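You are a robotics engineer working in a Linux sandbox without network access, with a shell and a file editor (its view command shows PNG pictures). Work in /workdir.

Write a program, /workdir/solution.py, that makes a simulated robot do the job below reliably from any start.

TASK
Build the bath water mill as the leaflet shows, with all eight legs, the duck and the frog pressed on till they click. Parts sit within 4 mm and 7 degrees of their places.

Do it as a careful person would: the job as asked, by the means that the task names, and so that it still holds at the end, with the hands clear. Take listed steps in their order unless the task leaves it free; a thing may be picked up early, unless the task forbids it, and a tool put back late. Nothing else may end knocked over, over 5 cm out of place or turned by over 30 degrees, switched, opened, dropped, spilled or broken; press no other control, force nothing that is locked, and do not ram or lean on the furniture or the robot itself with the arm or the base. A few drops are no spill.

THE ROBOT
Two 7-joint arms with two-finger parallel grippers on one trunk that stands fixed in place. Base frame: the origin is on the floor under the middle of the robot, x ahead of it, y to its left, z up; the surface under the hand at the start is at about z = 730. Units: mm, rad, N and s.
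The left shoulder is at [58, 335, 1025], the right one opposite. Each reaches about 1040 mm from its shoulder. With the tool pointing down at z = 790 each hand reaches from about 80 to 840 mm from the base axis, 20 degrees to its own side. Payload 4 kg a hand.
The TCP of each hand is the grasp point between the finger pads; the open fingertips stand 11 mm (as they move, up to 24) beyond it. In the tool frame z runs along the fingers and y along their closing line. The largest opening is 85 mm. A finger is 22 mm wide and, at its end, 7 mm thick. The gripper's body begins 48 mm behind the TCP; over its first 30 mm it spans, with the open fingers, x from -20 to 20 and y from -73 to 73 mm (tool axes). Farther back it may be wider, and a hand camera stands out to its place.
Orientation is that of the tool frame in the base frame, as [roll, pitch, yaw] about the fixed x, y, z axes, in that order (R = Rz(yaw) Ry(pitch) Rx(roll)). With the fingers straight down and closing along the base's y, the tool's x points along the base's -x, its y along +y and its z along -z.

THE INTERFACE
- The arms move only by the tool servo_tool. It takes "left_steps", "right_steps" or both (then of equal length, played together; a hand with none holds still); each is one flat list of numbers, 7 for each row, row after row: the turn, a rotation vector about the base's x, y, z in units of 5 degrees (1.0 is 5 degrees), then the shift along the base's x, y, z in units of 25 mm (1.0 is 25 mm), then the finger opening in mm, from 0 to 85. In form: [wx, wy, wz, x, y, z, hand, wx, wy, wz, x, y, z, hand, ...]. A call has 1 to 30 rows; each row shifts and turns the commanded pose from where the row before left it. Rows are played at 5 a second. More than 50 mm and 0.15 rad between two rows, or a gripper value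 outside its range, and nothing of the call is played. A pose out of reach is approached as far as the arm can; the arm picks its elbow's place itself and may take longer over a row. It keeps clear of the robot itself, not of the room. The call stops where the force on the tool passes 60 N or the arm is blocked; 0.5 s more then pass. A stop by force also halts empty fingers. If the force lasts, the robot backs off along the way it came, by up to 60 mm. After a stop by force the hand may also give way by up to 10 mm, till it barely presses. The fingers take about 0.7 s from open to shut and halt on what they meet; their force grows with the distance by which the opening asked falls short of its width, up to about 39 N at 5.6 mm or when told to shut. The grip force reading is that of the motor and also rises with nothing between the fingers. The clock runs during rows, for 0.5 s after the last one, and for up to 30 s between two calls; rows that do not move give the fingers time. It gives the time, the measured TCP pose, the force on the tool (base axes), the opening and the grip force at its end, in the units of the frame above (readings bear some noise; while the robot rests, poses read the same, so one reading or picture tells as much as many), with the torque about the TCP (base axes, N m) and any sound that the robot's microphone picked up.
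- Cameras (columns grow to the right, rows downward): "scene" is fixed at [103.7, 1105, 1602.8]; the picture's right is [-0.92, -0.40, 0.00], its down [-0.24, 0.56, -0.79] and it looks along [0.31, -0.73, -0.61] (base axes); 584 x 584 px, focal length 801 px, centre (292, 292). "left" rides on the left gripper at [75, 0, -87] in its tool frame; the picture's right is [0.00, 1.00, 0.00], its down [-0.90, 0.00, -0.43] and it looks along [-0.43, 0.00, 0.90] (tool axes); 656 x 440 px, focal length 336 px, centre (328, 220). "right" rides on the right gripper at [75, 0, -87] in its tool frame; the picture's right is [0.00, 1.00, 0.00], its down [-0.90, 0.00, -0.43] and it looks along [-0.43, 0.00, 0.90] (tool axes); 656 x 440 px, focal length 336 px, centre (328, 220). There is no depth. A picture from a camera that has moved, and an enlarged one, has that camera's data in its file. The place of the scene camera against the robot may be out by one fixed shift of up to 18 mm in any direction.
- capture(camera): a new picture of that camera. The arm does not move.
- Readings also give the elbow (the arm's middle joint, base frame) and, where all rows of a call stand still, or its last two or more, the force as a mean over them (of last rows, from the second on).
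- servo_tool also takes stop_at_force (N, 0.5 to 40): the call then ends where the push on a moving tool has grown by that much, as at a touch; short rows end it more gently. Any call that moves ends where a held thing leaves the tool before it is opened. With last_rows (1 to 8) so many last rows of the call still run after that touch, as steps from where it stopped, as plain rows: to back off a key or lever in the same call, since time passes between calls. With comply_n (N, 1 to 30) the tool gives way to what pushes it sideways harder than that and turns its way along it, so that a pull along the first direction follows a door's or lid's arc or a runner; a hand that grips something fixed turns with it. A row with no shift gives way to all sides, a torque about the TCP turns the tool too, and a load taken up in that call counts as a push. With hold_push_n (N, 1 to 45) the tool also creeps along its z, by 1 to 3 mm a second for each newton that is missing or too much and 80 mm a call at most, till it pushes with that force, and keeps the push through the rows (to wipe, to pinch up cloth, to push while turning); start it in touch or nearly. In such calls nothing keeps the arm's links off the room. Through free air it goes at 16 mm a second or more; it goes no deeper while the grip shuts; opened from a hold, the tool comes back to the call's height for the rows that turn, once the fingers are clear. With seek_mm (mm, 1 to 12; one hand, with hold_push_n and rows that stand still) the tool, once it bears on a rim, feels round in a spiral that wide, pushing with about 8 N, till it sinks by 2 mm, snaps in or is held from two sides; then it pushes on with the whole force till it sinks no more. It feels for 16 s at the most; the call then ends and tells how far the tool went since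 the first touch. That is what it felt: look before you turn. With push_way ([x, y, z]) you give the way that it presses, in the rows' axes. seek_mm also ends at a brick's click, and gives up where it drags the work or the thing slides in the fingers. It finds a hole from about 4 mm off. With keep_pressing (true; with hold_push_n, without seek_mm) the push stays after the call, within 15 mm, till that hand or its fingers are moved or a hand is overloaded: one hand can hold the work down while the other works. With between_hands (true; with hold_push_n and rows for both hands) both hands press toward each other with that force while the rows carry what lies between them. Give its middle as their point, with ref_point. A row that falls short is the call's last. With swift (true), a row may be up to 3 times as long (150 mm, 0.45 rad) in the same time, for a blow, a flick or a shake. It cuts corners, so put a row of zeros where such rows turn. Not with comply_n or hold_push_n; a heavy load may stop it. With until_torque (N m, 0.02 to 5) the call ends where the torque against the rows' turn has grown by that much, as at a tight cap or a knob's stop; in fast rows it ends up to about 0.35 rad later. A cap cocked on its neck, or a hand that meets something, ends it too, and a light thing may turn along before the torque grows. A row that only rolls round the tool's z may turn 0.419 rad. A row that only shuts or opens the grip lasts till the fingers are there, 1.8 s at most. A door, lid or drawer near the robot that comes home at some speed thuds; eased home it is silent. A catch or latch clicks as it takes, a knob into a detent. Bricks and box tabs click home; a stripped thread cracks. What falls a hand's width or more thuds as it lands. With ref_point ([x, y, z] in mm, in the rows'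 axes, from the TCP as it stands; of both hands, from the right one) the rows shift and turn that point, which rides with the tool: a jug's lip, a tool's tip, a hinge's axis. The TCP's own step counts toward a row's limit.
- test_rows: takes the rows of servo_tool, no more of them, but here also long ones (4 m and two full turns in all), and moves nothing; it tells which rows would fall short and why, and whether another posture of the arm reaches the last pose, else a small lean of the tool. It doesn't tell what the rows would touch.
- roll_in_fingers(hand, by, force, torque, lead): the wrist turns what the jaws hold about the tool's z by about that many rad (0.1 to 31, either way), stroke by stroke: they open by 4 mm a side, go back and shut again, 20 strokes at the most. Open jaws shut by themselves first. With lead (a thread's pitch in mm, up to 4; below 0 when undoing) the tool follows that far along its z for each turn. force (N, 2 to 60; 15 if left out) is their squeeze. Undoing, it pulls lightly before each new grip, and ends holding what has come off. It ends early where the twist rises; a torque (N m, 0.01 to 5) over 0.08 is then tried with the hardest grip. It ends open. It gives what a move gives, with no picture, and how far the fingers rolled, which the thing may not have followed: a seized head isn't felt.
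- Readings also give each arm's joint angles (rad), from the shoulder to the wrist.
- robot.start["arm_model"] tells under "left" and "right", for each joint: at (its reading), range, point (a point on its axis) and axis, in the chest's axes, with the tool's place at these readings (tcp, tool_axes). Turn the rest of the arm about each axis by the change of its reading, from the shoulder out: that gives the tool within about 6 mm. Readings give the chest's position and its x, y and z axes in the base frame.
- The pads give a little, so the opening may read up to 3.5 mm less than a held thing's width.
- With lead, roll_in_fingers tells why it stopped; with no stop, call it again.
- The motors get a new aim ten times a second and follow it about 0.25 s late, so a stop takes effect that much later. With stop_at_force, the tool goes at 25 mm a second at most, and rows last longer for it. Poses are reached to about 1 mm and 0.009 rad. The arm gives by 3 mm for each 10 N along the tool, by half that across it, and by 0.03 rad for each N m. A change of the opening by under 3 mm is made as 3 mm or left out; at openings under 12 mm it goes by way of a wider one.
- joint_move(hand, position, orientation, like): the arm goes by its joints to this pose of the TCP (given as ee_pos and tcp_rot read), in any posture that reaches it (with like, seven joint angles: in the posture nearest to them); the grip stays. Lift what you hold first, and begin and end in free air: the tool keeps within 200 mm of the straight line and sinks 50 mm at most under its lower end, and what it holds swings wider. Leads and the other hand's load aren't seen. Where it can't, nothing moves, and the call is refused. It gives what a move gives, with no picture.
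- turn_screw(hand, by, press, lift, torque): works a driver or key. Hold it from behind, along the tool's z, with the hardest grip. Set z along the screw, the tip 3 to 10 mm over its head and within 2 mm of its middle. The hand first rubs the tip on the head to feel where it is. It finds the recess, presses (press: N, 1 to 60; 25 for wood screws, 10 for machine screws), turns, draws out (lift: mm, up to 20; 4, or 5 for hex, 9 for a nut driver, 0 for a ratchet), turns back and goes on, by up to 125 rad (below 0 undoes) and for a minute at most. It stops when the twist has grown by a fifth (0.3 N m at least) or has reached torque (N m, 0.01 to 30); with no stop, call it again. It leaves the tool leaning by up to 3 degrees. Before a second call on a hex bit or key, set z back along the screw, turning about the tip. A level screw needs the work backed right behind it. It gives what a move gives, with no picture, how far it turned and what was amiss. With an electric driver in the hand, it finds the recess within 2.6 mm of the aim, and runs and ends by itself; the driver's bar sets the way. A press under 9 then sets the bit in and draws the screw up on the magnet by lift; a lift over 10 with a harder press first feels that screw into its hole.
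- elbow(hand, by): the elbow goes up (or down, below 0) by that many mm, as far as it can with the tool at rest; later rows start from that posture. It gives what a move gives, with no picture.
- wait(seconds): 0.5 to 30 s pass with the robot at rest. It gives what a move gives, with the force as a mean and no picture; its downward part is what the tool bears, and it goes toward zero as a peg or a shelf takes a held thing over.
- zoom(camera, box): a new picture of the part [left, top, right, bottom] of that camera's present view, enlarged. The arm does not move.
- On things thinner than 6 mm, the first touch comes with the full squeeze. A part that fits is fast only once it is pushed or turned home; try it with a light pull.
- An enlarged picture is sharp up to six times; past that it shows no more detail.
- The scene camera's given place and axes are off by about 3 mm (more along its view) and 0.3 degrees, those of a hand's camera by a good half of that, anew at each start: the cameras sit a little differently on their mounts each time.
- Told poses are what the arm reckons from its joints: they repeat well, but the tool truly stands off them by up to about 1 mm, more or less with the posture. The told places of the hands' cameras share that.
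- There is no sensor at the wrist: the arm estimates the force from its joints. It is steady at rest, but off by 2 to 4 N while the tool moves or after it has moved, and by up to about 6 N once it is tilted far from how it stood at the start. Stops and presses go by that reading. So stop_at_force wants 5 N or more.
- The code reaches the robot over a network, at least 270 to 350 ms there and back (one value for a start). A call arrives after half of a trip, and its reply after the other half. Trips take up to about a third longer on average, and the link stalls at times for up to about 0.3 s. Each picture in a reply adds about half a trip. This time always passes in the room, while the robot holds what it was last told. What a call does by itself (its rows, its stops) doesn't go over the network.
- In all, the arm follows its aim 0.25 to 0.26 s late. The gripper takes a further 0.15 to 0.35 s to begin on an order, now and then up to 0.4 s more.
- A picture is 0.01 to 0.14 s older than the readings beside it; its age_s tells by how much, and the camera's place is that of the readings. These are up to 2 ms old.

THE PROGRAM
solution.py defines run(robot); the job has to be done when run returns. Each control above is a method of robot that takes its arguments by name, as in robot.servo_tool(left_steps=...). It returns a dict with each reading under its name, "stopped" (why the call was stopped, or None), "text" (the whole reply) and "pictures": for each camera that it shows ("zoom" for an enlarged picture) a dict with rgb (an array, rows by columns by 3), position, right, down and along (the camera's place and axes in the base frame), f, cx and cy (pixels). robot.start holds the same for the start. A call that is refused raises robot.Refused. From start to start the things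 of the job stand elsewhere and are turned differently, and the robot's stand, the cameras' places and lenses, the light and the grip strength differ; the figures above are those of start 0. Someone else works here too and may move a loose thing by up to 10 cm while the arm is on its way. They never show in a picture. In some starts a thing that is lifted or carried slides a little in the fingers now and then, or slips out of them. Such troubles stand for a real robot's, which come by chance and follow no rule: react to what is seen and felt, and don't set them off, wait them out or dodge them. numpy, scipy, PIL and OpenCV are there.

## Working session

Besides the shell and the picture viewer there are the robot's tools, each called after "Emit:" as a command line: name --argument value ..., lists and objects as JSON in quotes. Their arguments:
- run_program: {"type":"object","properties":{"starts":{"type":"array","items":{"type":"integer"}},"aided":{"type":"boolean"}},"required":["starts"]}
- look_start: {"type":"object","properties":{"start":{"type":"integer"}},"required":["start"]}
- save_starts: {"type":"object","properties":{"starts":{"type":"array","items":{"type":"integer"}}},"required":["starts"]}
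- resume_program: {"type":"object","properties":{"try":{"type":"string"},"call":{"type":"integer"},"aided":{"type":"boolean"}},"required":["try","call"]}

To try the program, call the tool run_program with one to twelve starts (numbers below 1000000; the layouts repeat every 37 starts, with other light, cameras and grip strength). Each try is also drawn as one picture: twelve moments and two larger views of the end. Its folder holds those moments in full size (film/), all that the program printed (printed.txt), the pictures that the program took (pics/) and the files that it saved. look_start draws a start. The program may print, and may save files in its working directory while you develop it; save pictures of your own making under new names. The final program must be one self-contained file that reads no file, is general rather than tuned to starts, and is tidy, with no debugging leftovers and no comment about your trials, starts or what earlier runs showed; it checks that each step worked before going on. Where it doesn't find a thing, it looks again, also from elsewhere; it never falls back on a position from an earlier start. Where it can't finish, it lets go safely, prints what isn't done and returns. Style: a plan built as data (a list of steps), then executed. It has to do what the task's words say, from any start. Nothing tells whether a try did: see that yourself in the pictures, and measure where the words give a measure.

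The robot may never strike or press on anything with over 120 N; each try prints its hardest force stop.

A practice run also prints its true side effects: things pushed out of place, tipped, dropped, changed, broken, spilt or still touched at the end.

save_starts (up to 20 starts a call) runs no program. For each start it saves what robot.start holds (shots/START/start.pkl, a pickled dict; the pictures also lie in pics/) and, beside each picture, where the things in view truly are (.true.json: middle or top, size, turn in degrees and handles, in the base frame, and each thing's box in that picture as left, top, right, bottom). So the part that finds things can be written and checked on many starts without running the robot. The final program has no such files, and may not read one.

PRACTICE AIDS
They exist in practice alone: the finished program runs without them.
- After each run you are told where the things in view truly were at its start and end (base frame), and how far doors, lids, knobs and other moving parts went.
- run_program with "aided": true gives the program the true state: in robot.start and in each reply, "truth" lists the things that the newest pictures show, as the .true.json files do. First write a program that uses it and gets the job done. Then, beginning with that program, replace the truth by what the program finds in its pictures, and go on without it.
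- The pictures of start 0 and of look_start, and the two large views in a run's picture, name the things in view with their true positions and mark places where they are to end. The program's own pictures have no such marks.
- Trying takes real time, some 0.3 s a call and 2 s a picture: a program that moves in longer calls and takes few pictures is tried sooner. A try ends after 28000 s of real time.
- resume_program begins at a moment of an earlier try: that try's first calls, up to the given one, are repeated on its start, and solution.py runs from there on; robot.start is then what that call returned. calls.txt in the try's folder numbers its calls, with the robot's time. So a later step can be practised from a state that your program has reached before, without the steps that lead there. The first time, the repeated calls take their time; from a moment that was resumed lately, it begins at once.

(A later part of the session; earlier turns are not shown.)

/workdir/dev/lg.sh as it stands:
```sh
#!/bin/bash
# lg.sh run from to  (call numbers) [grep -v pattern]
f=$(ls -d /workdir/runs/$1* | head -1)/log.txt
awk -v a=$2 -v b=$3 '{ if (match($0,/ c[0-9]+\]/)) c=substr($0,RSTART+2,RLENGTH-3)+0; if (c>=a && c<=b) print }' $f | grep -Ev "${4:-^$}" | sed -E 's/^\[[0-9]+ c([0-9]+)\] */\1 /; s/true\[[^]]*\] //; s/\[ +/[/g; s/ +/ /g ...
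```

Emit:
run_program --starts '[58,60,61,62,63,76,78,80,82,84,86,89]' --aided true

```text
start 58: the program ran to its end; ended at 1492 s after 735 calls; force stops 0; side effects: wm deck is still touched; picture: runs/024_start58/film.png
truly, at the start (base frame, mm): water mill base middle [430.0, 99.0, 744.0], turned -5.0 degrees; yellow notched beam middle [499.0, 381.0, 755.0], turned -86.0 degrees; yellow notched beam middle [567.0, 333.0, 755.0], turned 87.0 degrees; orange paddle wheel middle [493.0, -122.0, 774.0], turned -88.0 degrees; pink paddle wheel middle [497.0, -228.0, 774.0], turned -88.0 degrees; white mill deck middle [601.0, -200.0, 764.0], turned -88.0 degrees; blue mill hopper middle [410.0, -142.0, 755.0], turned 50.0 degrees; blue mill hopper middle [373.0, -209.0, 766.0], turned -88.0 degrees; red mill leg middle [304.0, 568.0, 741.0], turned 131.0 degrees; green mill leg middle [438.0, 437.0, 748.0], turned 61.0 degrees; red mill leg middle [446.0, 369.0, 748.0], turned -87.0 degrees; green mill leg middle [410.0, 521.0, 740.0], turned 94.0 degrees; red mill leg middle [354.0, 353.0, 748.0], turned 35.0 degrees; green mill leg middle [432.0, 348.0, 768.0], turned -86.0 degrees; red mill leg middle [337.0, 294.0, 746.0], turned 113.0 degrees; green mill leg middle [432.0, 256.0, 748.0], turned 37.0 degrees
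truly, at the end (base frame, mm): water mill base middle [428.0, 100.0, 744.0], turned -5.0 degrees; yellow notched beam middle [427.0, 84.0, 814.0], turned 175.0 degrees; yellow notched beam middle [433.0, 156.0, 814.0], turned 175.0 degrees; orange paddle wheel middle [387.0, 124.0, 812.0], turned 175.0 degrees; pink paddle wheel middle [472.0, 116.0, 812.0], turned -5.0 degrees; white mill deck middle [430.0, 129.0, 986.0], turned 176.0 degrees; blue mill hopper middle [410.0, -142.0, 755.0], turned 50.0 degrees; blue mill hopper middle [373.0, -209.0, 766.0], turned -88.0 degrees; red mill leg middle [332.0, 92.0, 777.0], turned 33.0 degrees; green mill leg middle [521.0, 76.0, 851.0], turned -130.0 degrees; red mill leg middle [521.0, 75.0, 777.0], turned -34.0 degrees; green mill leg middle [332.0, 92.0, 851.0], turned 47.0 degrees; red mill leg middle [339.0, 164.0, 777.0], turned -57.0 degrees; green mill leg middle [528.0, 147.0, 851.0], turned 83.0 degrees; red mill leg middle [528.0, 147.0, 777.0], turned -5.0 degrees; green mill leg middle [338.0, 164.0, 851.0], turned 44.0 degrees
12 done; Step 6: the deck does not go onto its seat. Stopped: no room to put the deck down. [1490 c735] END real 1143

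start 60: the program ran to its end; ended at 1401 s after 784 calls; force stops 0; side effects: none; picture: runs/024_start60/film.png
truly, at the start (base frame, mm): water mill base middle [460.0, -25.0, 744.0], turned -82.0 degrees; yellow notched beam middle [560.0, 270.0, 755.0], turned -90.0 degrees; yellow notched beam middle [625.0, 270.0, 755.0], turned -90.0 degrees; orange paddle wheel middle [553.0, -228.0, 774.0], turned -88.0 degrees; pink paddle wheel middle [556.0, -335.0, 774.0], turned -88.0 degrees; white mill deck middle [661.0, -307.0, 764.0], turned -88.0 degrees; blue mill hopper middle [430.0, -225.0, 766.0], turned -88.0 degrees; blue mill hopper middle [433.0, -315.0, 766.0], turned -88.0 degrees; red mill leg middle [510.0, 417.0, 740.0], turned 17.0 degrees; green mill leg middle [504.0, 264.0, 748.0], turned 101.0 degrees; red mill leg middle [401.0, 422.0, 741.0], turned 124.0 degrees; green mill leg middle [419.0, 218.0, 748.0], turned 81.0 degrees; red mill leg middle [516.0, 217.0, 749.0], turned 35.0 degrees; green mill leg middle [348.0, 262.0, 740.0], turned -131.0 degrees; red mill leg middle [340.0, 326.0, 740.0], turned 37.0 degrees; green mill leg middle [523.0, 134.0, 746.0], turned -38.0 degrees
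truly, at the end (base frame, mm): water mill base middle [460.0, -26.0, 744.0], turned -82.0 degrees; yellow notched beam middle [444.0, -28.0, 813.0], turned -82.0 degrees; yellow notched beam middle [515.0, -18.0, 813.0], turned -82.0 degrees; orange paddle wheel middle [474.0, 20.0, 812.0], turned -82.0 degrees; pink paddle wheel middle [486.0, -65.0, 812.0], turned 98.0 degrees; white mill deck middle [480.0, -23.0, 888.0], turned -82.0 degrees; blue mill hopper middle [488.0, -81.0, 887.0], turned -40.0 degrees; blue mill hopper middle [472.0, 35.0, 887.0], turned -37.0 degrees; red mill leg middle [431.0, 66.0, 777.0], turned 74.0 degrees; green mill leg middle [457.0, -122.0, 851.0], turned -66.0 degrees; red mill leg middle [457.0, -122.0, 777.0], turned 55.0 degrees; green mill leg middle [431.0, 66.0, 851.0], turned 73.0 degrees; red mill leg middle [502.0, 76.0, 777.0], turned 65.0 degrees; green mill leg middle [502.0, 76.0, 851.0], turned 95.0 degrees; red mill leg middle [528.0, -112.0, 777.0], turned 48.0 degrees; green mill leg middle [528.0, -112.0, 851.0], turned -108.0 degrees
17 done; The mill is built.  frog 0.84 yaw 1.2 base -0.0 [1401 c784] END real 1032

start 61: the program ran to its end; ended at 1864 s after 1020 calls; force stops 0; side effects: none; picture: runs/024_start61/film.png
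truly, at the start (base frame, mm): water mill base middle [555.0, -81.0, 744.0], turned -4.0 degrees; yellow notched beam middle [560.0, 220.0, 755.0], turned -90.0 degrees; yellow notched beam middle [625.0, 220.0, 755.0], turned -90.0 degrees; orange paddle wheel middle [532.0, -286.0, 774.0], turned -81.0 degrees; pink paddle wheel middle [548.0, -391.0, 774.0], turned -81.0 degrees; white mill deck middle [648.0, -352.0, 764.0], turned -81.0 degrees; blue mill hopper middle [396.0, -240.0, 756.0], turned -73.0 degrees; blue mill hopper middle [468.0, -363.0, 755.0], turned 172.0 degrees; red mill leg middle [385.0, 314.0, 740.0], turned 174.0 degrees; green mill leg middle [621.0, 376.0, 740.0], turned 137.0 degrees; red mill leg middle [474.0, 366.0, 740.0], turned -1.0 degrees; green mill leg middle [490.0, 248.0, 768.0], turned -90.0 degrees; red mill leg middle [506.0, 210.0, 748.0], turned 14.0 degrees; green mill leg middle [380.0, 243.0, 740.0], turned -2.0 degrees; red mill leg middle [380.0, 34.0, 741.0], turned -145.0 degrees; green mill leg middle [461.0, 45.0, 741.0], turned 31.0 degrees
truly, at the end (base frame, mm): water mill base middle [555.0, -81.0, 744.0], turned -4.0 degrees; yellow notched beam middle [554.0, -97.0, 813.0], turned 175.0 degrees; yellow notched beam middle [560.0, -25.0, 813.0], turned -4.0 degrees; orange paddle wheel middle [514.0, -59.0, 812.0], turned -4.0 degrees; pink paddle wheel middle [600.0, -65.0, 812.0], turned -5.0 degrees; white mill deck middle [557.0, -61.0, 888.0], turned -4.0 degrees; blue mill hopper middle [615.0, -67.0, 887.0], turned -149.0 degrees; blue mill hopper middle [499.0, -57.0, 887.0], turned 122.0 degrees; red mill leg middle [459.0, -90.0, 777.0], turned -135.0 degrees; green mill leg middle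 [649.0, -105.0, 851.0], turned 139.0 degrees; red mill leg middle [465.0, -18.0, 777.0], turned 53.0 degrees; green mill leg middle [655.0, -33.0, 851.0], turned 168.0 degrees; red mill leg middle [649.0, -105.0, 777.0], turned -153.0 degrees; green mill leg middle [465.0, -18.0, 851.0], turned -55.0 degrees; red mill leg middle [654.0, -33.0, 777.0], turned -81.0 degrees; green mill leg middle [459.0, -90.0, 851.0], turned 102.0 degrees
17 done; The mill is built.  frog 0.79 yaw 0.5 base -0.5 [1864 c1020] END real 1270

start 62: the program ran to its end; ended at 1887 s after 976 calls; force stops 0; side effects: none; picture: runs/024_start62/film.png
truly, at the start (base frame, mm): water mill base middle [572.0, 8.0, 744.0], turned 166.0 degrees; yellow notched beam middle [617.0, 269.0, 755.0], turned -91.0 degrees; yellow notched beam middle [660.0, 321.0, 755.0], turned 85.0 degrees; orange paddle wheel middle [615.0, -237.0, 774.0], turned -94.0 degrees; pink paddle wheel middle [561.0, -333.0, 774.0], turned 85.0 degrees; white mill deck middle [735.0, -310.0, 764.0], turned -90.0 degrees; blue mill hopper middle [488.0, -144.0, 747.0], turned -44.0 degrees; blue mill hopper middle [456.0, -310.0, 764.0], turned -155.0 degrees; red mill leg middle [554.0, 380.0, 748.0], turned 38.0 degrees; green mill leg middle [567.0, 425.0, 740.0], turned 114.0 degrees; red mill leg middle [467.0, 318.0, 748.0], turned -161.0 degrees; green mill leg middle [569.0, 328.0, 748.0], turned 62.0 degrees; red mill leg middle [493.0, 419.0, 743.0], turned 176.0 degrees; green mill leg middle [606.0, 417.0, 740.0], turned -54.0 degrees; red mill leg middle [523.0, 108.0, 740.0], turned -104.0 degrees; green mill leg middle [434.0, 227.0, 740.0], turned -80.0 degrees
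truly, at the end (base frame, mm): water mill base middle [571.0, 4.0, 744.0], turned 168.0 degrees; yellow notched beam middle [560.0, -51.0, 813.0], turned 168.0 degrees; yellow notched beam middle [574.0, 20.0, 813.0], turned 168.0 degrees; orange paddle wheel middle [609.0, -24.0, 812.0], turned 168.0 degrees; pink paddle wheel middle [525.0, -6.0, 812.0], turned 169.0 degrees; white mill deck middle [567.0, -15.0, 888.0], turned -12.0 degrees; blue mill hopper middle [511.0, -4.0, 887.0], turned -2.0 degrees; blue mill hopper middle [624.0, -27.0, 887.0], turned 20.0 degrees; red mill leg middle [481.0, 39.0, 777.0], turned 102.0 degrees; green mill leg middle [481.0, 40.0, 851.0], turned 41.0 degrees; red mill leg middle [667.0, 1.0, 777.0], turned 79.0 degrees; red mill leg middle [652.0, -70.0, 777.0], turned -178.0 degrees; green mill leg middle [467.0, -31.0, 851.0], turned -179.0 degrees; red mill leg middle [466.0, -31.0, 777.0], turned -9.0 degrees; green mill leg middle [653.0, -70.0, 851.0], turned -78.0 degrees; yellow duck figure middle [567.0, -15.0, 920.0], turned 169.0 degrees
17 done; The mill is built.  frog 0.69 yaw 0.4 base 0.1 [1887 c975] END real 1324

start 63: the program ran to its end; ended at 1515 s after 833 calls; force stops 0; side effects: none; picture: runs/024_start63/film.png
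truly, at the start (base frame, mm): water mill base middle [649.0, -66.0, 744.0], turned -160.0 degrees; yellow notched beam middle [629.0, 297.0, 755.0], turned 90.0 degrees; yellow notched beam middle [725.0, 220.0, 755.0], turned -90.0 degrees; orange paddle wheel middle [650.0, -277.0, 774.0], turned -90.0 degrees; pink paddle wheel middle [650.0, -384.0, 774.0], turned -90.0 degrees; white mill deck middle [816.0, -415.0, 760.0], turned -86.0 degrees; blue mill hopper middle [496.0, -289.0, 764.0], turned 33.0 degrees; blue mill hopper middle [555.0, -379.0, 764.0], turned -84.0 degrees; red mill leg middle [482.0, 265.0, 742.0], turned -63.0 degrees; green mill leg middle [535.0, 192.0, 768.0], turned 101.0 degrees; red mill leg middle [535.0, 366.0, 740.0], turned -25.0 degrees; green mill leg middle [579.0, 168.0, 748.0], turned -44.0 degrees; red mill leg middle [534.0, 326.0, 749.0], turned 70.0 degrees; green mill leg middle [616.0, 151.0, 748.0], turned -88.0 degrees; red mill leg middle [471.0, 77.0, 740.0], turned 77.0 degrees; green mill leg middle [619.0, 104.0, 748.0], turned 34.0 degrees
truly, at the end (base frame, mm): water mill base middle [648.0, -65.0, 744.0], turned -160.0 degrees; yellow notched beam middle [668.0, -118.0, 813.0], turned -160.0 degrees; yellow notched beam middle [642.0, -50.0, 813.0], turned 20.0 degrees; orange paddle wheel middle [695.0, -69.0, 812.0], turned 21.0 degrees; pink paddle wheel middle [615.0, -99.0, 812.0], turned -160.0 degrees; white mill deck middle [655.0, -85.0, 888.0], turned 20.0 degrees; blue mill hopper middle [600.0, -105.0, 887.0], turned 98.0 degrees; blue mill hopper middle [710.0, -65.0, 887.0], turned 28.0 degrees; red mill leg middle [757.0, -85.0, 777.0], turned -27.0 degrees; green mill leg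 middle [757.0, -85.0, 851.0], turned 27.0 degrees; red mill leg middle [554.0, -83.0, 777.0], turned 61.0 degrees; green mill leg middle [553.0, -83.0, 851.0], turned 58.0 degrees; red mill leg middle [578.0, -150.0, 777.0], turned 85.0 degrees; green mill leg middle [579.0, -151.0, 851.0], turned -179.0 degrees; red mill leg middle [732.0, -17.0, 777.0], turned -152.0 degrees; green mill leg middle [732.0, -17.0, 851.0], turned 114.0 degrees
17 done; The mill is built.  frog 0.76 yaw -0.3 base 0.2 [1514 c831] END real 1059

start 76: the program ran to its end; ended at 1626 s after 887 calls; force stops 0; side effects: none; picture: runs/024_start76/film.png
truly, at the start (base frame, mm): water mill base middle [595.0, 42.0, 744.0], turned 6.0 degrees; yellow notched beam middle [627.0, 340.0, 755.0], turned -83.0 degrees; yellow notched beam middle [681.0, 342.0, 755.0], turned 92.0 degrees; orange paddle wheel middle [611.0, -184.0, 774.0], turned -100.0 degrees; pink paddle wheel middle [593.0, -290.0, 774.0], turned -100.0 degrees; white mill deck middle [700.0, -283.0, 764.0], turned -100.0 degrees; blue mill hopper middle [442.0, -122.0, 756.0], turned 77.0 degrees; blue mill hopper middle [442.0, -222.0, 764.0], turned 1.0 degrees; red mill leg middle [479.0, 314.0, 748.0], turned -32.0 degrees; green mill leg middle [545.0, 449.0, 748.0], turned 22.0 degrees; red mill leg middle [534.0, 409.0, 748.0], turned 25.0 degrees; green mill leg middle [534.0, 332.0, 749.0], turned 58.0 degrees; red mill leg middle [501.0, 466.0, 746.0], turned 45.0 degrees; green mill leg middle [465.0, 404.0, 748.0], turned -19.0 degrees; red mill leg middle [520.0, 260.0, 749.0], turned 60.0 degrees; green mill leg middle [548.0, 219.0, 749.0], turned -83.0 degrees
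truly, at the end (base frame, mm): water mill base middle [595.0, 42.0, 744.0], turned 7.0 degrees; yellow notched beam middle [589.0, 98.0, 813.0], turned 6.0 degrees; yellow notched beam middle [598.0, 26.0, 813.0], turned 6.0 degrees; orange paddle wheel middle [551.0, 57.0, 812.0], turned -173.0 degrees; pink paddle wheel middle [636.0, 67.0, 812.0], turned -173.0 degrees; white mill deck middle [594.0, 61.0, 888.0], turned 6.0 degrees; blue mill hopper middle [536.0, 55.0, 887.0], turned 106.0 degrees; blue mill hopper middle [651.0, 68.0, 887.0], turned 45.0 degrees; red mill leg middle [692.0, 37.0, 777.0], turned 149.0 degrees; green mill leg middle [683.0, 109.0, 851.0], turned 178.0 degrees; red mill leg middle [495.0, 87.0, 777.0], turned 79.0 degrees; green mill leg middle [495.0, 87.0, 851.0], turned 63.0 degrees; red mill leg middle [503.0, 15.0, 777.0], turned 59.0 degrees; green mill leg middle [503.0, 16.0, 851.0], turned -76.0 degrees; green mill leg middle [692.0, 37.0, 851.0], turned 174.0 degrees; yellow duck figure middle [594.0, 61.0, 920.0], turned 7.0 degrees
17 done; The mill is built.  frog 0.73 yaw -0.7 base -0.4 [1626 c886] END real 1125

start 78: the program ran to its end; ended at 1606 s after 829 calls; force stops 0; side effects: none; picture: runs/024_start78/film.png
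truly, at the start (base frame, mm): water mill base middle [519.0, 27.0, 744.0], turned 175.0 degrees; yellow notched beam middle [560.0, 320.0, 755.0], turned -90.0 degrees; yellow notched beam middle [625.0, 320.0, 755.0], turned -90.0 degrees; orange paddle wheel middle [585.0, -190.0, 774.0], turned -94.0 degrees; pink paddle wheel middle [577.0, -297.0, 774.0], turned -94.0 degrees; white mill deck middle [684.0, -280.0, 764.0], turned -94.0 degrees; blue mill hopper middle [427.0, -172.0, 764.0], turned 107.0 degrees; blue mill hopper middle [482.0, -274.0, 764.0], turned 82.0 degrees; red mill leg middle [554.0, 469.0, 741.0], turned 76.0 degrees; green mill leg middle [468.0, 270.0, 748.0], turned -75.0 degrees; red mill leg middle [447.0, 316.0, 748.0], turned 170.0 degrees; green mill leg middle [473.0, 366.0, 748.0], turned -167.0 degrees; red mill leg middle [516.0, 460.0, 746.0], turned 25.0 degrees; green mill leg middle [427.0, 432.0, 748.0], turned 154.0 degrees; red mill leg middle [366.0, 356.0, 740.0], turned 59.0 degrees; green mill leg middle [377.0, 432.0, 740.0], turned -72.0 degrees
truly, at the end (base frame, mm): water mill base middle [519.0, 27.0, 744.0], turned 175.0 degrees; yellow notched beam middle [514.0, -29.0, 813.0], turned 175.0 degrees; yellow notched beam middle [521.0, 43.0, 813.0], turned -6.0 degrees; orange paddle wheel middle [560.0, 4.0, 812.0], turned 175.0 degrees; pink paddle wheel middle [475.0, 12.0, 812.0], turned 175.0 degrees; white mill deck middle [518.0, 7.0, 888.0], turned -5.0 degrees; blue mill hopper middle [576.0, 3.0, 887.0], turned -28.0 degrees; blue mill hopper middle [460.0, 12.0, 887.0], turned 84.0 degrees; red mill leg middle [419.0, -20.0, 777.0], turned -144.0 degrees; green mill leg middle [615.0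, 34.0, 851.0], turned -84.0 degrees; red mill leg middle [608.0, -38.0, 777.0], turned -101.0 degrees; green mill leg middle [609.0, -38.0, 851.0], turned -153.0 degrees; red mill leg middle [426.0, 52.0, 777.0], turned 18.0 degrees; green mill leg middle [426.0, 52.0, 851.0], turned 72.0 degrees; red mill leg middle [615.0, 34.0, 777.0], turned 77.0 degrees; green mill leg middle [420.0, -20.0, 851.0], turned -144.0 degrees
17 done; The mill is built.  frog 0.72 yaw -0.9 base -0.3 [1606 c827] END real 1070

start 80: the program ran to its end; ended at 1591 s after 848 calls; force stops 0; side effects: none; picture: runs/024_start80/film.png
truly, at the start (base frame, mm): water mill base middle [578.0, -9.0, 744.0], turned -95.0 degrees; yellow notched beam middle [558.0, 271.0, 755.0], turned -97.0 degrees; yellow notched beam middle [622.0, 263.0, 755.0], turned -97.0 degrees; orange paddle wheel middle [550.0, -227.0, 774.0], turned -90.0 degrees; pink paddle wheel middle [550.0, -334.0, 774.0], turned -90.0 degrees; white mill deck middle [655.0, -310.0, 764.0], turned -90.0 degrees; blue mill hopper middle [423.0, -165.0, 756.0], turned -49.0 degrees; blue mill hopper middle [352.0, -280.0, 747.0], turned -157.0 degrees; red mill leg middle [422.0, 358.0, 748.0], turned 61.0 degrees; green mill leg middle [513.0, 389.0, 748.0], turned 17.0 degrees; red mill leg middle [437.0, 314.0, 768.0], turned -97.0 degrees; green mill leg middle [523.0, 322.0, 749.0], turned -13.0 degrees; red mill leg middle [468.0, 416.0, 747.0], turned 127.0 degrees; green mill leg middle [471.0, 357.0, 749.0], turned -26.0 degrees; red mill leg middle [382.0, 126.0, 741.0], turned 45.0 degrees; green mill leg middle [473.0, 160.0, 748.0], turned -118.0 degrees
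truly, at the end (base frame, mm): water mill base middle [578.0, -10.0, 744.0], turned -95.0 degrees; yellow notched beam middle [563.0, -8.0, 813.0], turned -95.0 degrees; yellow notched beam middle [635.0, -14.0, 813.0], turned 85.0 degrees; orange paddle wheel middle [603.0, 31.0, 812.0], turned 85.0 degrees; pink paddle wheel middle [596.0, -55.0, 812.0], turned -95.0 degrees; white mill deck middle [600.0, -12.0, 888.0], turned 85.0 degrees; blue mill hopper middle [604.0, 46.0, 887.0], turned -140.0 degrees; blue mill hopper middle [594.0, -70.0, 887.0], turned 5.0 degrees; red mill leg middle [554.0, -103.0, 777.0], turned 54.0 degrees; green mill leg middle [571.0, 86.0, 851.0], turned 78.0 degrees; red mill leg middle [642.0, 80.0, 777.0], turned -120.0 degrees; red mill leg middle [570.0, 86.0, 777.0], turned 82.0 degrees; green mill leg middle [555.0, -103.0, 851.0], turned -178.0 degrees; red mill leg middle [626.0, -109.0, 777.0], turned 136.0 degrees; green mill leg middle [627.0, -109.0, 851.0], turned -91.0 degrees; yellow duck figure middle [600.0, -12.0, 920.0], turned -94.0 degrees
17 done; The mill is built.  frog 0.85 yaw -2.0 base 0.2 [1590 c847] END real 1125

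start 82: the program ran to its end; ended at 1651 s after 859 calls; force stops 0; side effects: none; picture: runs/024_start82/film.png
truly, at the start (base frame, mm): water mill base middle [678.0, 91.0, 744.0], turned -33.0 degrees; yellow notched beam middle [644.0, 429.0, 755.0], turned -87.0 degrees; yellow notched beam middle [725.0, 488.0, 755.0], turned -91.0 degrees; orange paddle wheel middle [676.0, -155.0, 774.0], turned -95.0 degrees; pink paddle wheel middle [666.0, -261.0, 774.0], turned -95.0 degrees; white mill deck middle [773.0, -247.0, 764.0], turned -95.0 degrees; blue mill hopper middle [535.0, -121.0, 765.0], turned 143.0 degrees; blue mill hopper middle [546.0, -226.0, 766.0], turned -95.0 degrees; red mill leg middle [586.0, 360.0, 748.0], turned 88.0 degrees; green mill leg middle [572.0, 452.0, 748.0], turned -9.0 degrees; red mill leg middle [605.0, 518.0, 742.0], turned 19.0 degrees; green mill leg middle [522.0, 473.0, 748.0], turned 100.0 degrees; red mill leg middle [587.0, 319.0, 749.0], turned 35.0 degrees; green mill leg middle [466.0, 279.0, 741.0], turned 57.0 degrees; red mill leg middle [473.0, 393.0, 740.0], turned 106.0 degrees; green mill leg middle [472.0, 226.0, 741.0], turned -161.0 degrees
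truly, at the end (base frame, mm): water mill base middle [676.0, 89.0, 744.0], turned -33.0 degrees; yellow notched beam middle [707.0, 136.0, 813.0], turned 147.0 degrees; yellow notched beam middle [667.0, 76.0, 813.0], turned 147.0 degrees; orange paddle wheel middle [651.0, 129.0, 812.0], turned -33.0 degrees; pink paddle wheel middle [723.0, 83.0, 812.0], turned -33.0 degrees; white mill deck middle [687.0, 106.0, 888.0], turned -33.0 degrees; blue mill hopper middle [639.0, 138.0, 887.0], turned 81.0 degrees; blue mill hopper middle [735.0, 74.0, 887.0], turned -71.0 degrees; red mill leg middle [626.0, 188.0, 777.0], turned -98.0 degrees; green mill leg middle [588.0, 127.0, 851.0], turned 87.0 degrees; red mill leg middle [587.0, 127.0, 777.0], turned 14.0 degrees; green mill leg middle [747.0, 24.0, 851.0], turned -168.0 degrees; red mill leg middle [747.0, 24.0, 777.0], turned -162.0 degrees; green mill leg middle [627.0, 188.0, 851.0], turned 173.0 degrees; red mill leg middle [786.0, 85.0, 777.0], turned -155.0 degrees; green mill leg middle [786.0, 85.0, 851.0], turned -127.0 degrees
17 done; Step 2: the red leg is not held fit for its seat. The mill is built.  frog 0.81 yaw -0.1 base 0.2 [1651 c859] END real 1068

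start 84: the program ran to its end; ended at 1586 s after 886 calls; force stops 0; side effects: none; picture: runs/024_start84/film.png
truly, at the start (base frame, mm): water mill base middle [472.0, 23.0, 744.0], turned 33.0 degrees; yellow notched beam middle [460.0, 320.0, 755.0], turned -90.0 degrees; yellow notched beam middle [506.0, 383.0, 755.0], turned -88.0 degrees; orange paddle wheel middle [440.0, -196.0, 774.0], turned -87.0 degrees; pink paddle wheel middle [445.0, -303.0, 774.0], turned -87.0 degrees; white mill deck middle [549.0, -273.0, 764.0], turned -87.0 degrees; blue mill hopper middle [317.0, -195.0, 766.0], turned -87.0 degrees; blue mill hopper middle [295.0, -272.0, 764.0], turned -110.0 degrees; red mill leg middle [297.0, 376.0, 746.0], turned 178.0 degrees; green mill leg middle [307.0, 431.0, 748.0], turned -29.0 degrees; red mill leg middle [438.0, 507.0, 741.0], turned -122.0 degrees; green mill leg middle [401.0, 331.0, 748.0], turned 166.0 degrees; red mill leg middle [335.0, 292.0, 768.0], turned -90.0 degrees; green mill leg middle [390.0, 292.0, 768.0], turned -90.0 degrees; red mill leg middle [266.0, 254.0, 741.0], turned 177.0 degrees; green mill leg middle [284.0, 185.0, 743.0], turned -93.0 degrees
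truly, at the end (base frame, mm): water mill base middle [472.0, 25.0, 744.0], turned 33.0 degrees; yellow notched beam middle [481.0, 11.0, 813.0], turned 33.0 degrees; yellow notched beam middle [442.0, 72.0, 813.0], turned -147.0 degrees; orange paddle wheel middle [425.0, 18.0, 812.0], turned 33.0 degrees; pink paddle wheel middle [497.0, 66.0, 812.0], turned -148.0 degrees; white mill deck middle [461.0, 42.0, 888.0], turned -147.0 degrees; blue mill hopper middle [413.0, 11.0, 887.0], turned -103.0 degrees; blue mill hopper middle [510.0, 73.0, 887.0], turned -17.0 degrees; red mill leg middle [362.0, 20.0, 777.0], turned 38.0 degrees; green mill leg middle [521.0, 124.0, 851.0], turned 177.0 degrees; green mill leg middle [401.0, -40.0, 851.0], turned -153.0 degrees; red mill leg middle [560.0, 63.0, 777.0], turned -56.0 degrees; green mill leg middle [560.0, 63.0, 851.0], turned -94.0 degrees; red mill leg middle [401.0, -40.0, 777.0], turned 142.0 degrees; green mill leg middle [362.0, 21.0, 851.0], turned 117.0 degrees; yellow duck figure middle [461.0, 42.0, 920.0], turned 33.0 degrees
17 done; Step 2: the red leg has moved. The mill is built.  frog 0.67 yaw 1.7 base 0.0 [1586 c885] END real 1145

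start 86: the program ran to its end; ended at 1822 s after 984 calls; force stops 0; side effects: none; picture: runs/024_start86/film.png
truly, at the start (base frame, mm): water mill base middle [512.0, -66.0, 744.0], turned -85.0 degrees; yellow notched beam middle [610.0, 220.0, 755.0], turned -90.0 degrees; yellow notched beam middle [682.0, 153.0, 755.0], turned 89.0 degrees; orange paddle wheel middle [600.0, -277.0, 774.0], turned -90.0 degrees; pink paddle wheel middle [600.0, -384.0, 774.0], turned -90.0 degrees; white mill deck middle [705.0, -360.0, 764.0], turned -90.0 degrees; blue mill hopper middle [440.0, -240.0, 764.0], turned -89.0 degrees; blue mill hopper middle [477.0, -360.0, 766.0], turned -90.0 degrees; red mill leg middle [515.0, 294.0, 748.0], turned 35.0 degrees; green mill leg middle [399.0, 293.0, 741.0], turned -13.0 degrees; red mill leg middle [462.0, 193.0, 749.0], turned 1.0 degrees; green mill leg middle [407.0, 418.0, 741.0], turned -36.0 degrees; red mill leg middle [515.0, 186.0, 749.0], turned -27.0 degrees; green mill leg middle [543.0, 232.0, 749.0], turned 95.0 degrees; red mill leg middle [459.0, 139.0, 748.0], turned 55.0 degrees; green mill leg middle [540.0, 136.0, 768.0], turned -90.0 degrees
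truly, at the end (base frame, mm): water mill base middle [519.0, -70.0, 744.0], turned -82.0 degrees; yellow notched beam middle [503.0, -72.0, 813.0], turned -82.0 degrees; yellow notched beam middle [575.0, -62.0, 813.0], turned 98.0 degrees; orange paddle wheel middle [532.0, -24.0, 812.0], turned -82.0 degrees; pink paddle wheel middle [545.0, -109.0, 812.0], turned -82.0 degrees; white mill deck middle [539.0, -68.0, 888.0], turned 98.0 degrees; blue mill hopper middle [532.0, -11.0, 887.0], turned 159.0 degrees; blue mill hopper middle [548.0, -125.0, 887.0], turned 99.0 degrees; red mill leg middle [517.0, -167.0, 777.0], turned 164.0 degrees; green mill leg middle [490.0, 22.0, 851.0], turned -67.0 degrees; red mill leg middle [588.0, -156.0, 777.0], turned 118.0 degrees; green mill leg middle [517.0, -166.0, 851.0], turned -73.0 degrees; red mill leg middle [490.0, 22.0, 777.0], turned 156.0 degrees; green mill leg middle [561.0, 32.0, 851.0], turned 78.0 degrees; red mill leg middle [561.0, 32.0, 777.0], turned 145.0 degrees; green mill leg middle [588.0, -156.0, 851.0], turned -28.0 degrees
17 done; Step 2: the red leg slipped out. The mill is built.  frog 0.74 yaw 0.9 base 0.2 [1821 c984] END real 1271

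start 89: the program ran to its end; ended at 1529 s after 849 calls; force stops 0; side effects: none; picture: runs/024_start89/film.png
truly, at the start (base frame, mm): water mill base middle [578.0, 4.0, 744.0], turned -13.0 degrees; yellow notched beam middle [610.0, 320.0, 755.0], turned -90.0 degrees; yellow notched beam middle [675.0, 320.0, 755.0], turned -90.0 degrees; orange paddle wheel middle [603.0, -184.0, 774.0], turned -85.0 degrees; pink paddle wheel middle [613.0, -291.0, 774.0], turned -85.0 degrees; white mill deck middle [767.0, -320.0, 761.0], turned -73.0 degrees; blue mill hopper middle [455.0, -147.0, 764.0], turned 93.0 degrees; blue mill hopper middle [425.0, -321.0, 747.0], turned 126.0 degrees; red mill leg middle [490.0, 514.0, 741.0], turned 69.0 degrees; green mill leg middle [548.0, 548.0, 741.0], turned -87.0 degrees; red mill leg middle [465.0, 350.0, 749.0], turned -178.0 degrees; green mill leg middle [498.0, 401.0, 748.0], turned 168.0 degrees; red mill leg middle [602.0, 467.0, 742.0], turned 25.0 degrees; green mill leg middle [539.0, 328.0, 748.0], turned 43.0 degrees; red mill leg middle [414.0, 247.0, 740.0], turned 145.0 degrees; green mill leg middle [418.0, 352.0, 740.0], turned -50.0 degrees
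truly, at the end (base frame, mm): water mill base middle [578.0, 5.0, 744.0], turned -13.0 degrees; yellow notched beam middle [591.0, 59.0, 813.0], turned 167.0 degrees; yellow notched beam middle [575.0, -11.0, 813.0], turned 167.0 degrees; orange paddle wheel middle [541.0, 32.0, 812.0], turned -13.0 degrees; pink paddle wheel middle [624.0, 13.0, 812.0], turned -13.0 degrees; white mill deck middle [583.0, 24.0, 888.0], turned -13.0 degrees; blue mill hopper middle [639.0, 11.0, 887.0], turned -16.0 degrees; blue mill hopper middle [526.0, 37.0, 887.0], turned 66.0 degrees; red mill leg middle [667.0, -32.0, 777.0], turned -175.0 degrees; green mill leg middle [667.0, -32.0, 851.0], turned 3.0 degrees; red mill leg middle [482.0, 10.0, 777.0], turned 81.0 degrees; green mill leg middle [498.0, 80.0, 851.0], turned -147.0 degrees; red mill leg middle [683.0, 38.0, 777.0], turned 64.0 degrees; green mill leg middle [482.0, 9.0, 851.0], turned -99.0 degrees; red mill leg middle [498.0, 80.0, 777.0], turned -70.0 degrees; green mill leg middle [683.0, 38.0, 851.0], turned 176.0 degrees
17 done; The mill is built.  frog 0.75 yaw 1.9 base 0.2 [1529 c849] END real 1088
```

```bash
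cd /workdir; W=210 dev/lg.sh 024_start58 600 735 'STOCK' | awk '/MOVE deck/{p=1} p' | cut -c1-190 | head -75
```

```text
667 MOVE deck: right deck at [602.6 -198.6 762.6] z1.0 cost 0.0 w24 gap 10.0 tilt 0 lean 0 rest None
670 confirm 0.98/242 mv=[0.3 1.3 -0.1] rot=[0.3 0.1 0.1] d=[1.8 2.7 -1.5] tilt=0 yaw=-88.0
676 shut 23.7 F [0.2 -1.4 3.7]
679 measure 0.97/183 mv=[0.4 1.2 -1.3] rot=[-0.1 -0.2 0.1] d=[2.1 2.3 -1.9] tilt=0 yaw=-88.0
683 watch 0.56/585 mv=[0.1 -0.6 -0.1] rot=[0 0 -0] [0.1 0.1 0.1 0.3 -4.2 -3.7]
683 measure 0.80/412 mv=[1 1.6 -2.3] rot=[0 0.1 -0 ] d=[0.2 1.2 -4.5] tilt=1 yaw=175.0
686 watch 0.55/489 mv=[0.2 -0.6 -0.2] rot=[-0 0 -0] [-0 -0 -0 0.3 -4.2 -3.6]
686 measure 0.78/410 mv=[1 1.5 -2.8] rot=[-0 0.1 -0 ] d=[0.3 1.2 -4.3] tilt=0 yaw=175.0
687 ! right servo_tool touch row 10 [428.8 125.3 914.8] [0.6 -0.5 3.4]
688 press 10 {} clicked=False at [429.1 125.9 914.9] F [0 -1.6 8.9]
689 ! right servo_tool None the right tool went since the first touch: [-0.8, -2.6, -0.4] [428.3 123.4 914.5] [0 -1.5 8.1]
689 press 10 {'seek_mm': 2.5} clicked=False at [428.3 123.4 914.5] F [0 -1.5 8.1]
694 watch 0.55/493 mv=[0.1 -0.5 -0.2] rot=[-0 -0 0] [-0 -0 -0 0.3 -4.3 -3.7]
694 measure 0.80/410 mv=[1.1 1.6 -2.5] rot=[-0.5 0.1 0.2] d=[-0 1.3 -3.9] tilt=1 yaw=175.0
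697 watch 0.56/483 mv=[0.1 -0.5 -0.2] rot=[-0 -0 0] [-0 -0 -0 0.3 -4.1 -3.6]
697 measure 0.61/407 mv=[-0.1 -0.4 1.4] rot=[-0.5 0.1 0.1] d=[-1.3 -1.5 0 ] tilt=1 yaw=175.0
700 watch 0.54/482 mv=[0.1 -0.5 -0.2] rot=[-0 0 -0] [-0 -0 -0 0.3 -4.1 -3.6]
700 measure 0.64/405 mv=[-0 -0.6 1.4] rot=[-0.4 0.1 0.1] d=[-0.5 -1.1 -0.3] tilt=0 yaw=175.0
701 ! right servo_tool touch row 8 [429.6 127.6 914.4] [-1.5 0 2.1]
702 press 10 {} clicked=False at [429.6 128.1 914.3] F [-2.2 -1.1 9.4]
703 ! right servo_tool None the right tool went since the first touch: [0.5, 0.0, -3.7] [430.2 128.1 910.7] [-2.1 -0.7 8.9]
703 press 10 {'seek_mm': 3.5} clicked=False at [430.2 128.1 910.7] F [-2.1 -0.7 8.9]
707 watch 0.56/488 mv=[0.1 -0.5 -0.2] rot=[-0 0 -0] [-0 -0 -0 0.3 -4.2 -3.7]
707 measure 0.79/395 mv=[0.9 1.1 -2.7] rot=[6.8 -0.7 -0.1] d=[1 1.4 -4.5] tilt=8 yaw=174.0
710 watch 0.55/488 mv=[0.1 -0.5 -0.2] rot=[-0 0 0] [-0.2 -0.1 -0.2 0.4 -4.1 -3.6]
710 measureSLID 0.73/398 mv=[1 0.9 -2.7] rot=[6.8 -0.7 -0.1] d=[0.2 0.1 -4.9] tilt=0 yaw=174.0
713 watch 0.54/500 mv=[0.2 -0.5 -0.1] rot=[-0 -0 0] [0.1 0 0 0.3 -4.1 -3.6]
713 measure 0.48/384 mv=[-0.8 -2.7 3.3] rot=[0.6 0.2 -0.9] d=[-0.7 -1.5 -1.7] tilt=0 yaw=175.0
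716 watch 0.52/500 mv=[0.2 -0.5 -0.1] rot=[-0 -0 0] [-0.1 0.1 0.1 0.3 -4 -3.4]
716 measure 0.59/391 mv=[-0 -0.9 0 ] rot=[0.5 0.3 -0.8] d=[0.2 -0.5 -5 ] tilt=0 yaw=175.0
719 watch 0.56/485 mv=[0 -0.5 -0.2] rot=[-0 0 0] [-0.2 -0 -0.2 0.4 -4.2 -3.7]
719 measure 0.72/399 mv=[-0.1 -0.1 -0.4] rot=[0 -0 -0.1] d=[0.7 0.4 -4.2] tilt=0 yaw=175.0
722 watch 0.54/499 mv=[0.1 -0.5 -0.1] rot=[-0 0 0] [-0.1 -0 -0.1 0.3 -4 -3.4]
722 measure 0.55/384 mv=[-0.6 -2.6 3.5] rot=[0.6 0.2 -0.8] d=[-1.1 -1.8 -1 ] tilt=0 yaw=175.0
724 ! right servo_tool touch row 8 [429.9 131.1 914 ] [-1.7 -0.8 1.1]
725 press 10 {} clicked=False at [430 131.2 914 ] F [-2.3 -0.8 9.4]
726 ! right servo_tool None the right tool went since the first touch: [-5.0, -1.6, -0.2] [425.1 129.7 913.9] [1.5 -2.3 7.4]
726 press 10 {'seek_mm': 4.5} clicked=False at [425.1 129.7 913.9] F [1.5 -2.3 7.4]
Step 6: the deck does not go onto its seat.
731 measure 0.80/178 mv=[-1.1 -1.3 2.7] rot=[0.1 -0.1 -0 ] d=[-0.9 -1.4 -2 ] tilt=0 yaw=176.0
Stopped: no room to put the deck down.
733 measure 0.89/155 mv=[-0.8 -1.7 2.5] rot=[0 -0.1 -0 ] d=[-0.2 -1.4 -2.4] tilt=0 yaw=176.0
734 measure 0.88/155 mv=[-0.8 -1.8 2.5] rot=[-0 -0.1 -0 ] d=[-0.2 -0.5 -2.4] tilt=0 yaw=176.0
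735 measure 0.89/155 mv=[-0.8 -1.8 2.5] rot=[-0 -0.1 -0 ] d=[-0.2 -0.5 -2.4] tilt=0 yaw=176.0
Not done: step 6, the deck.
Not done: step 7, the hopper.
Not done: step 7, the hopper.
Not done: step 8, the frog.
Not done: step 8, the duck.
735 END real 1143
```

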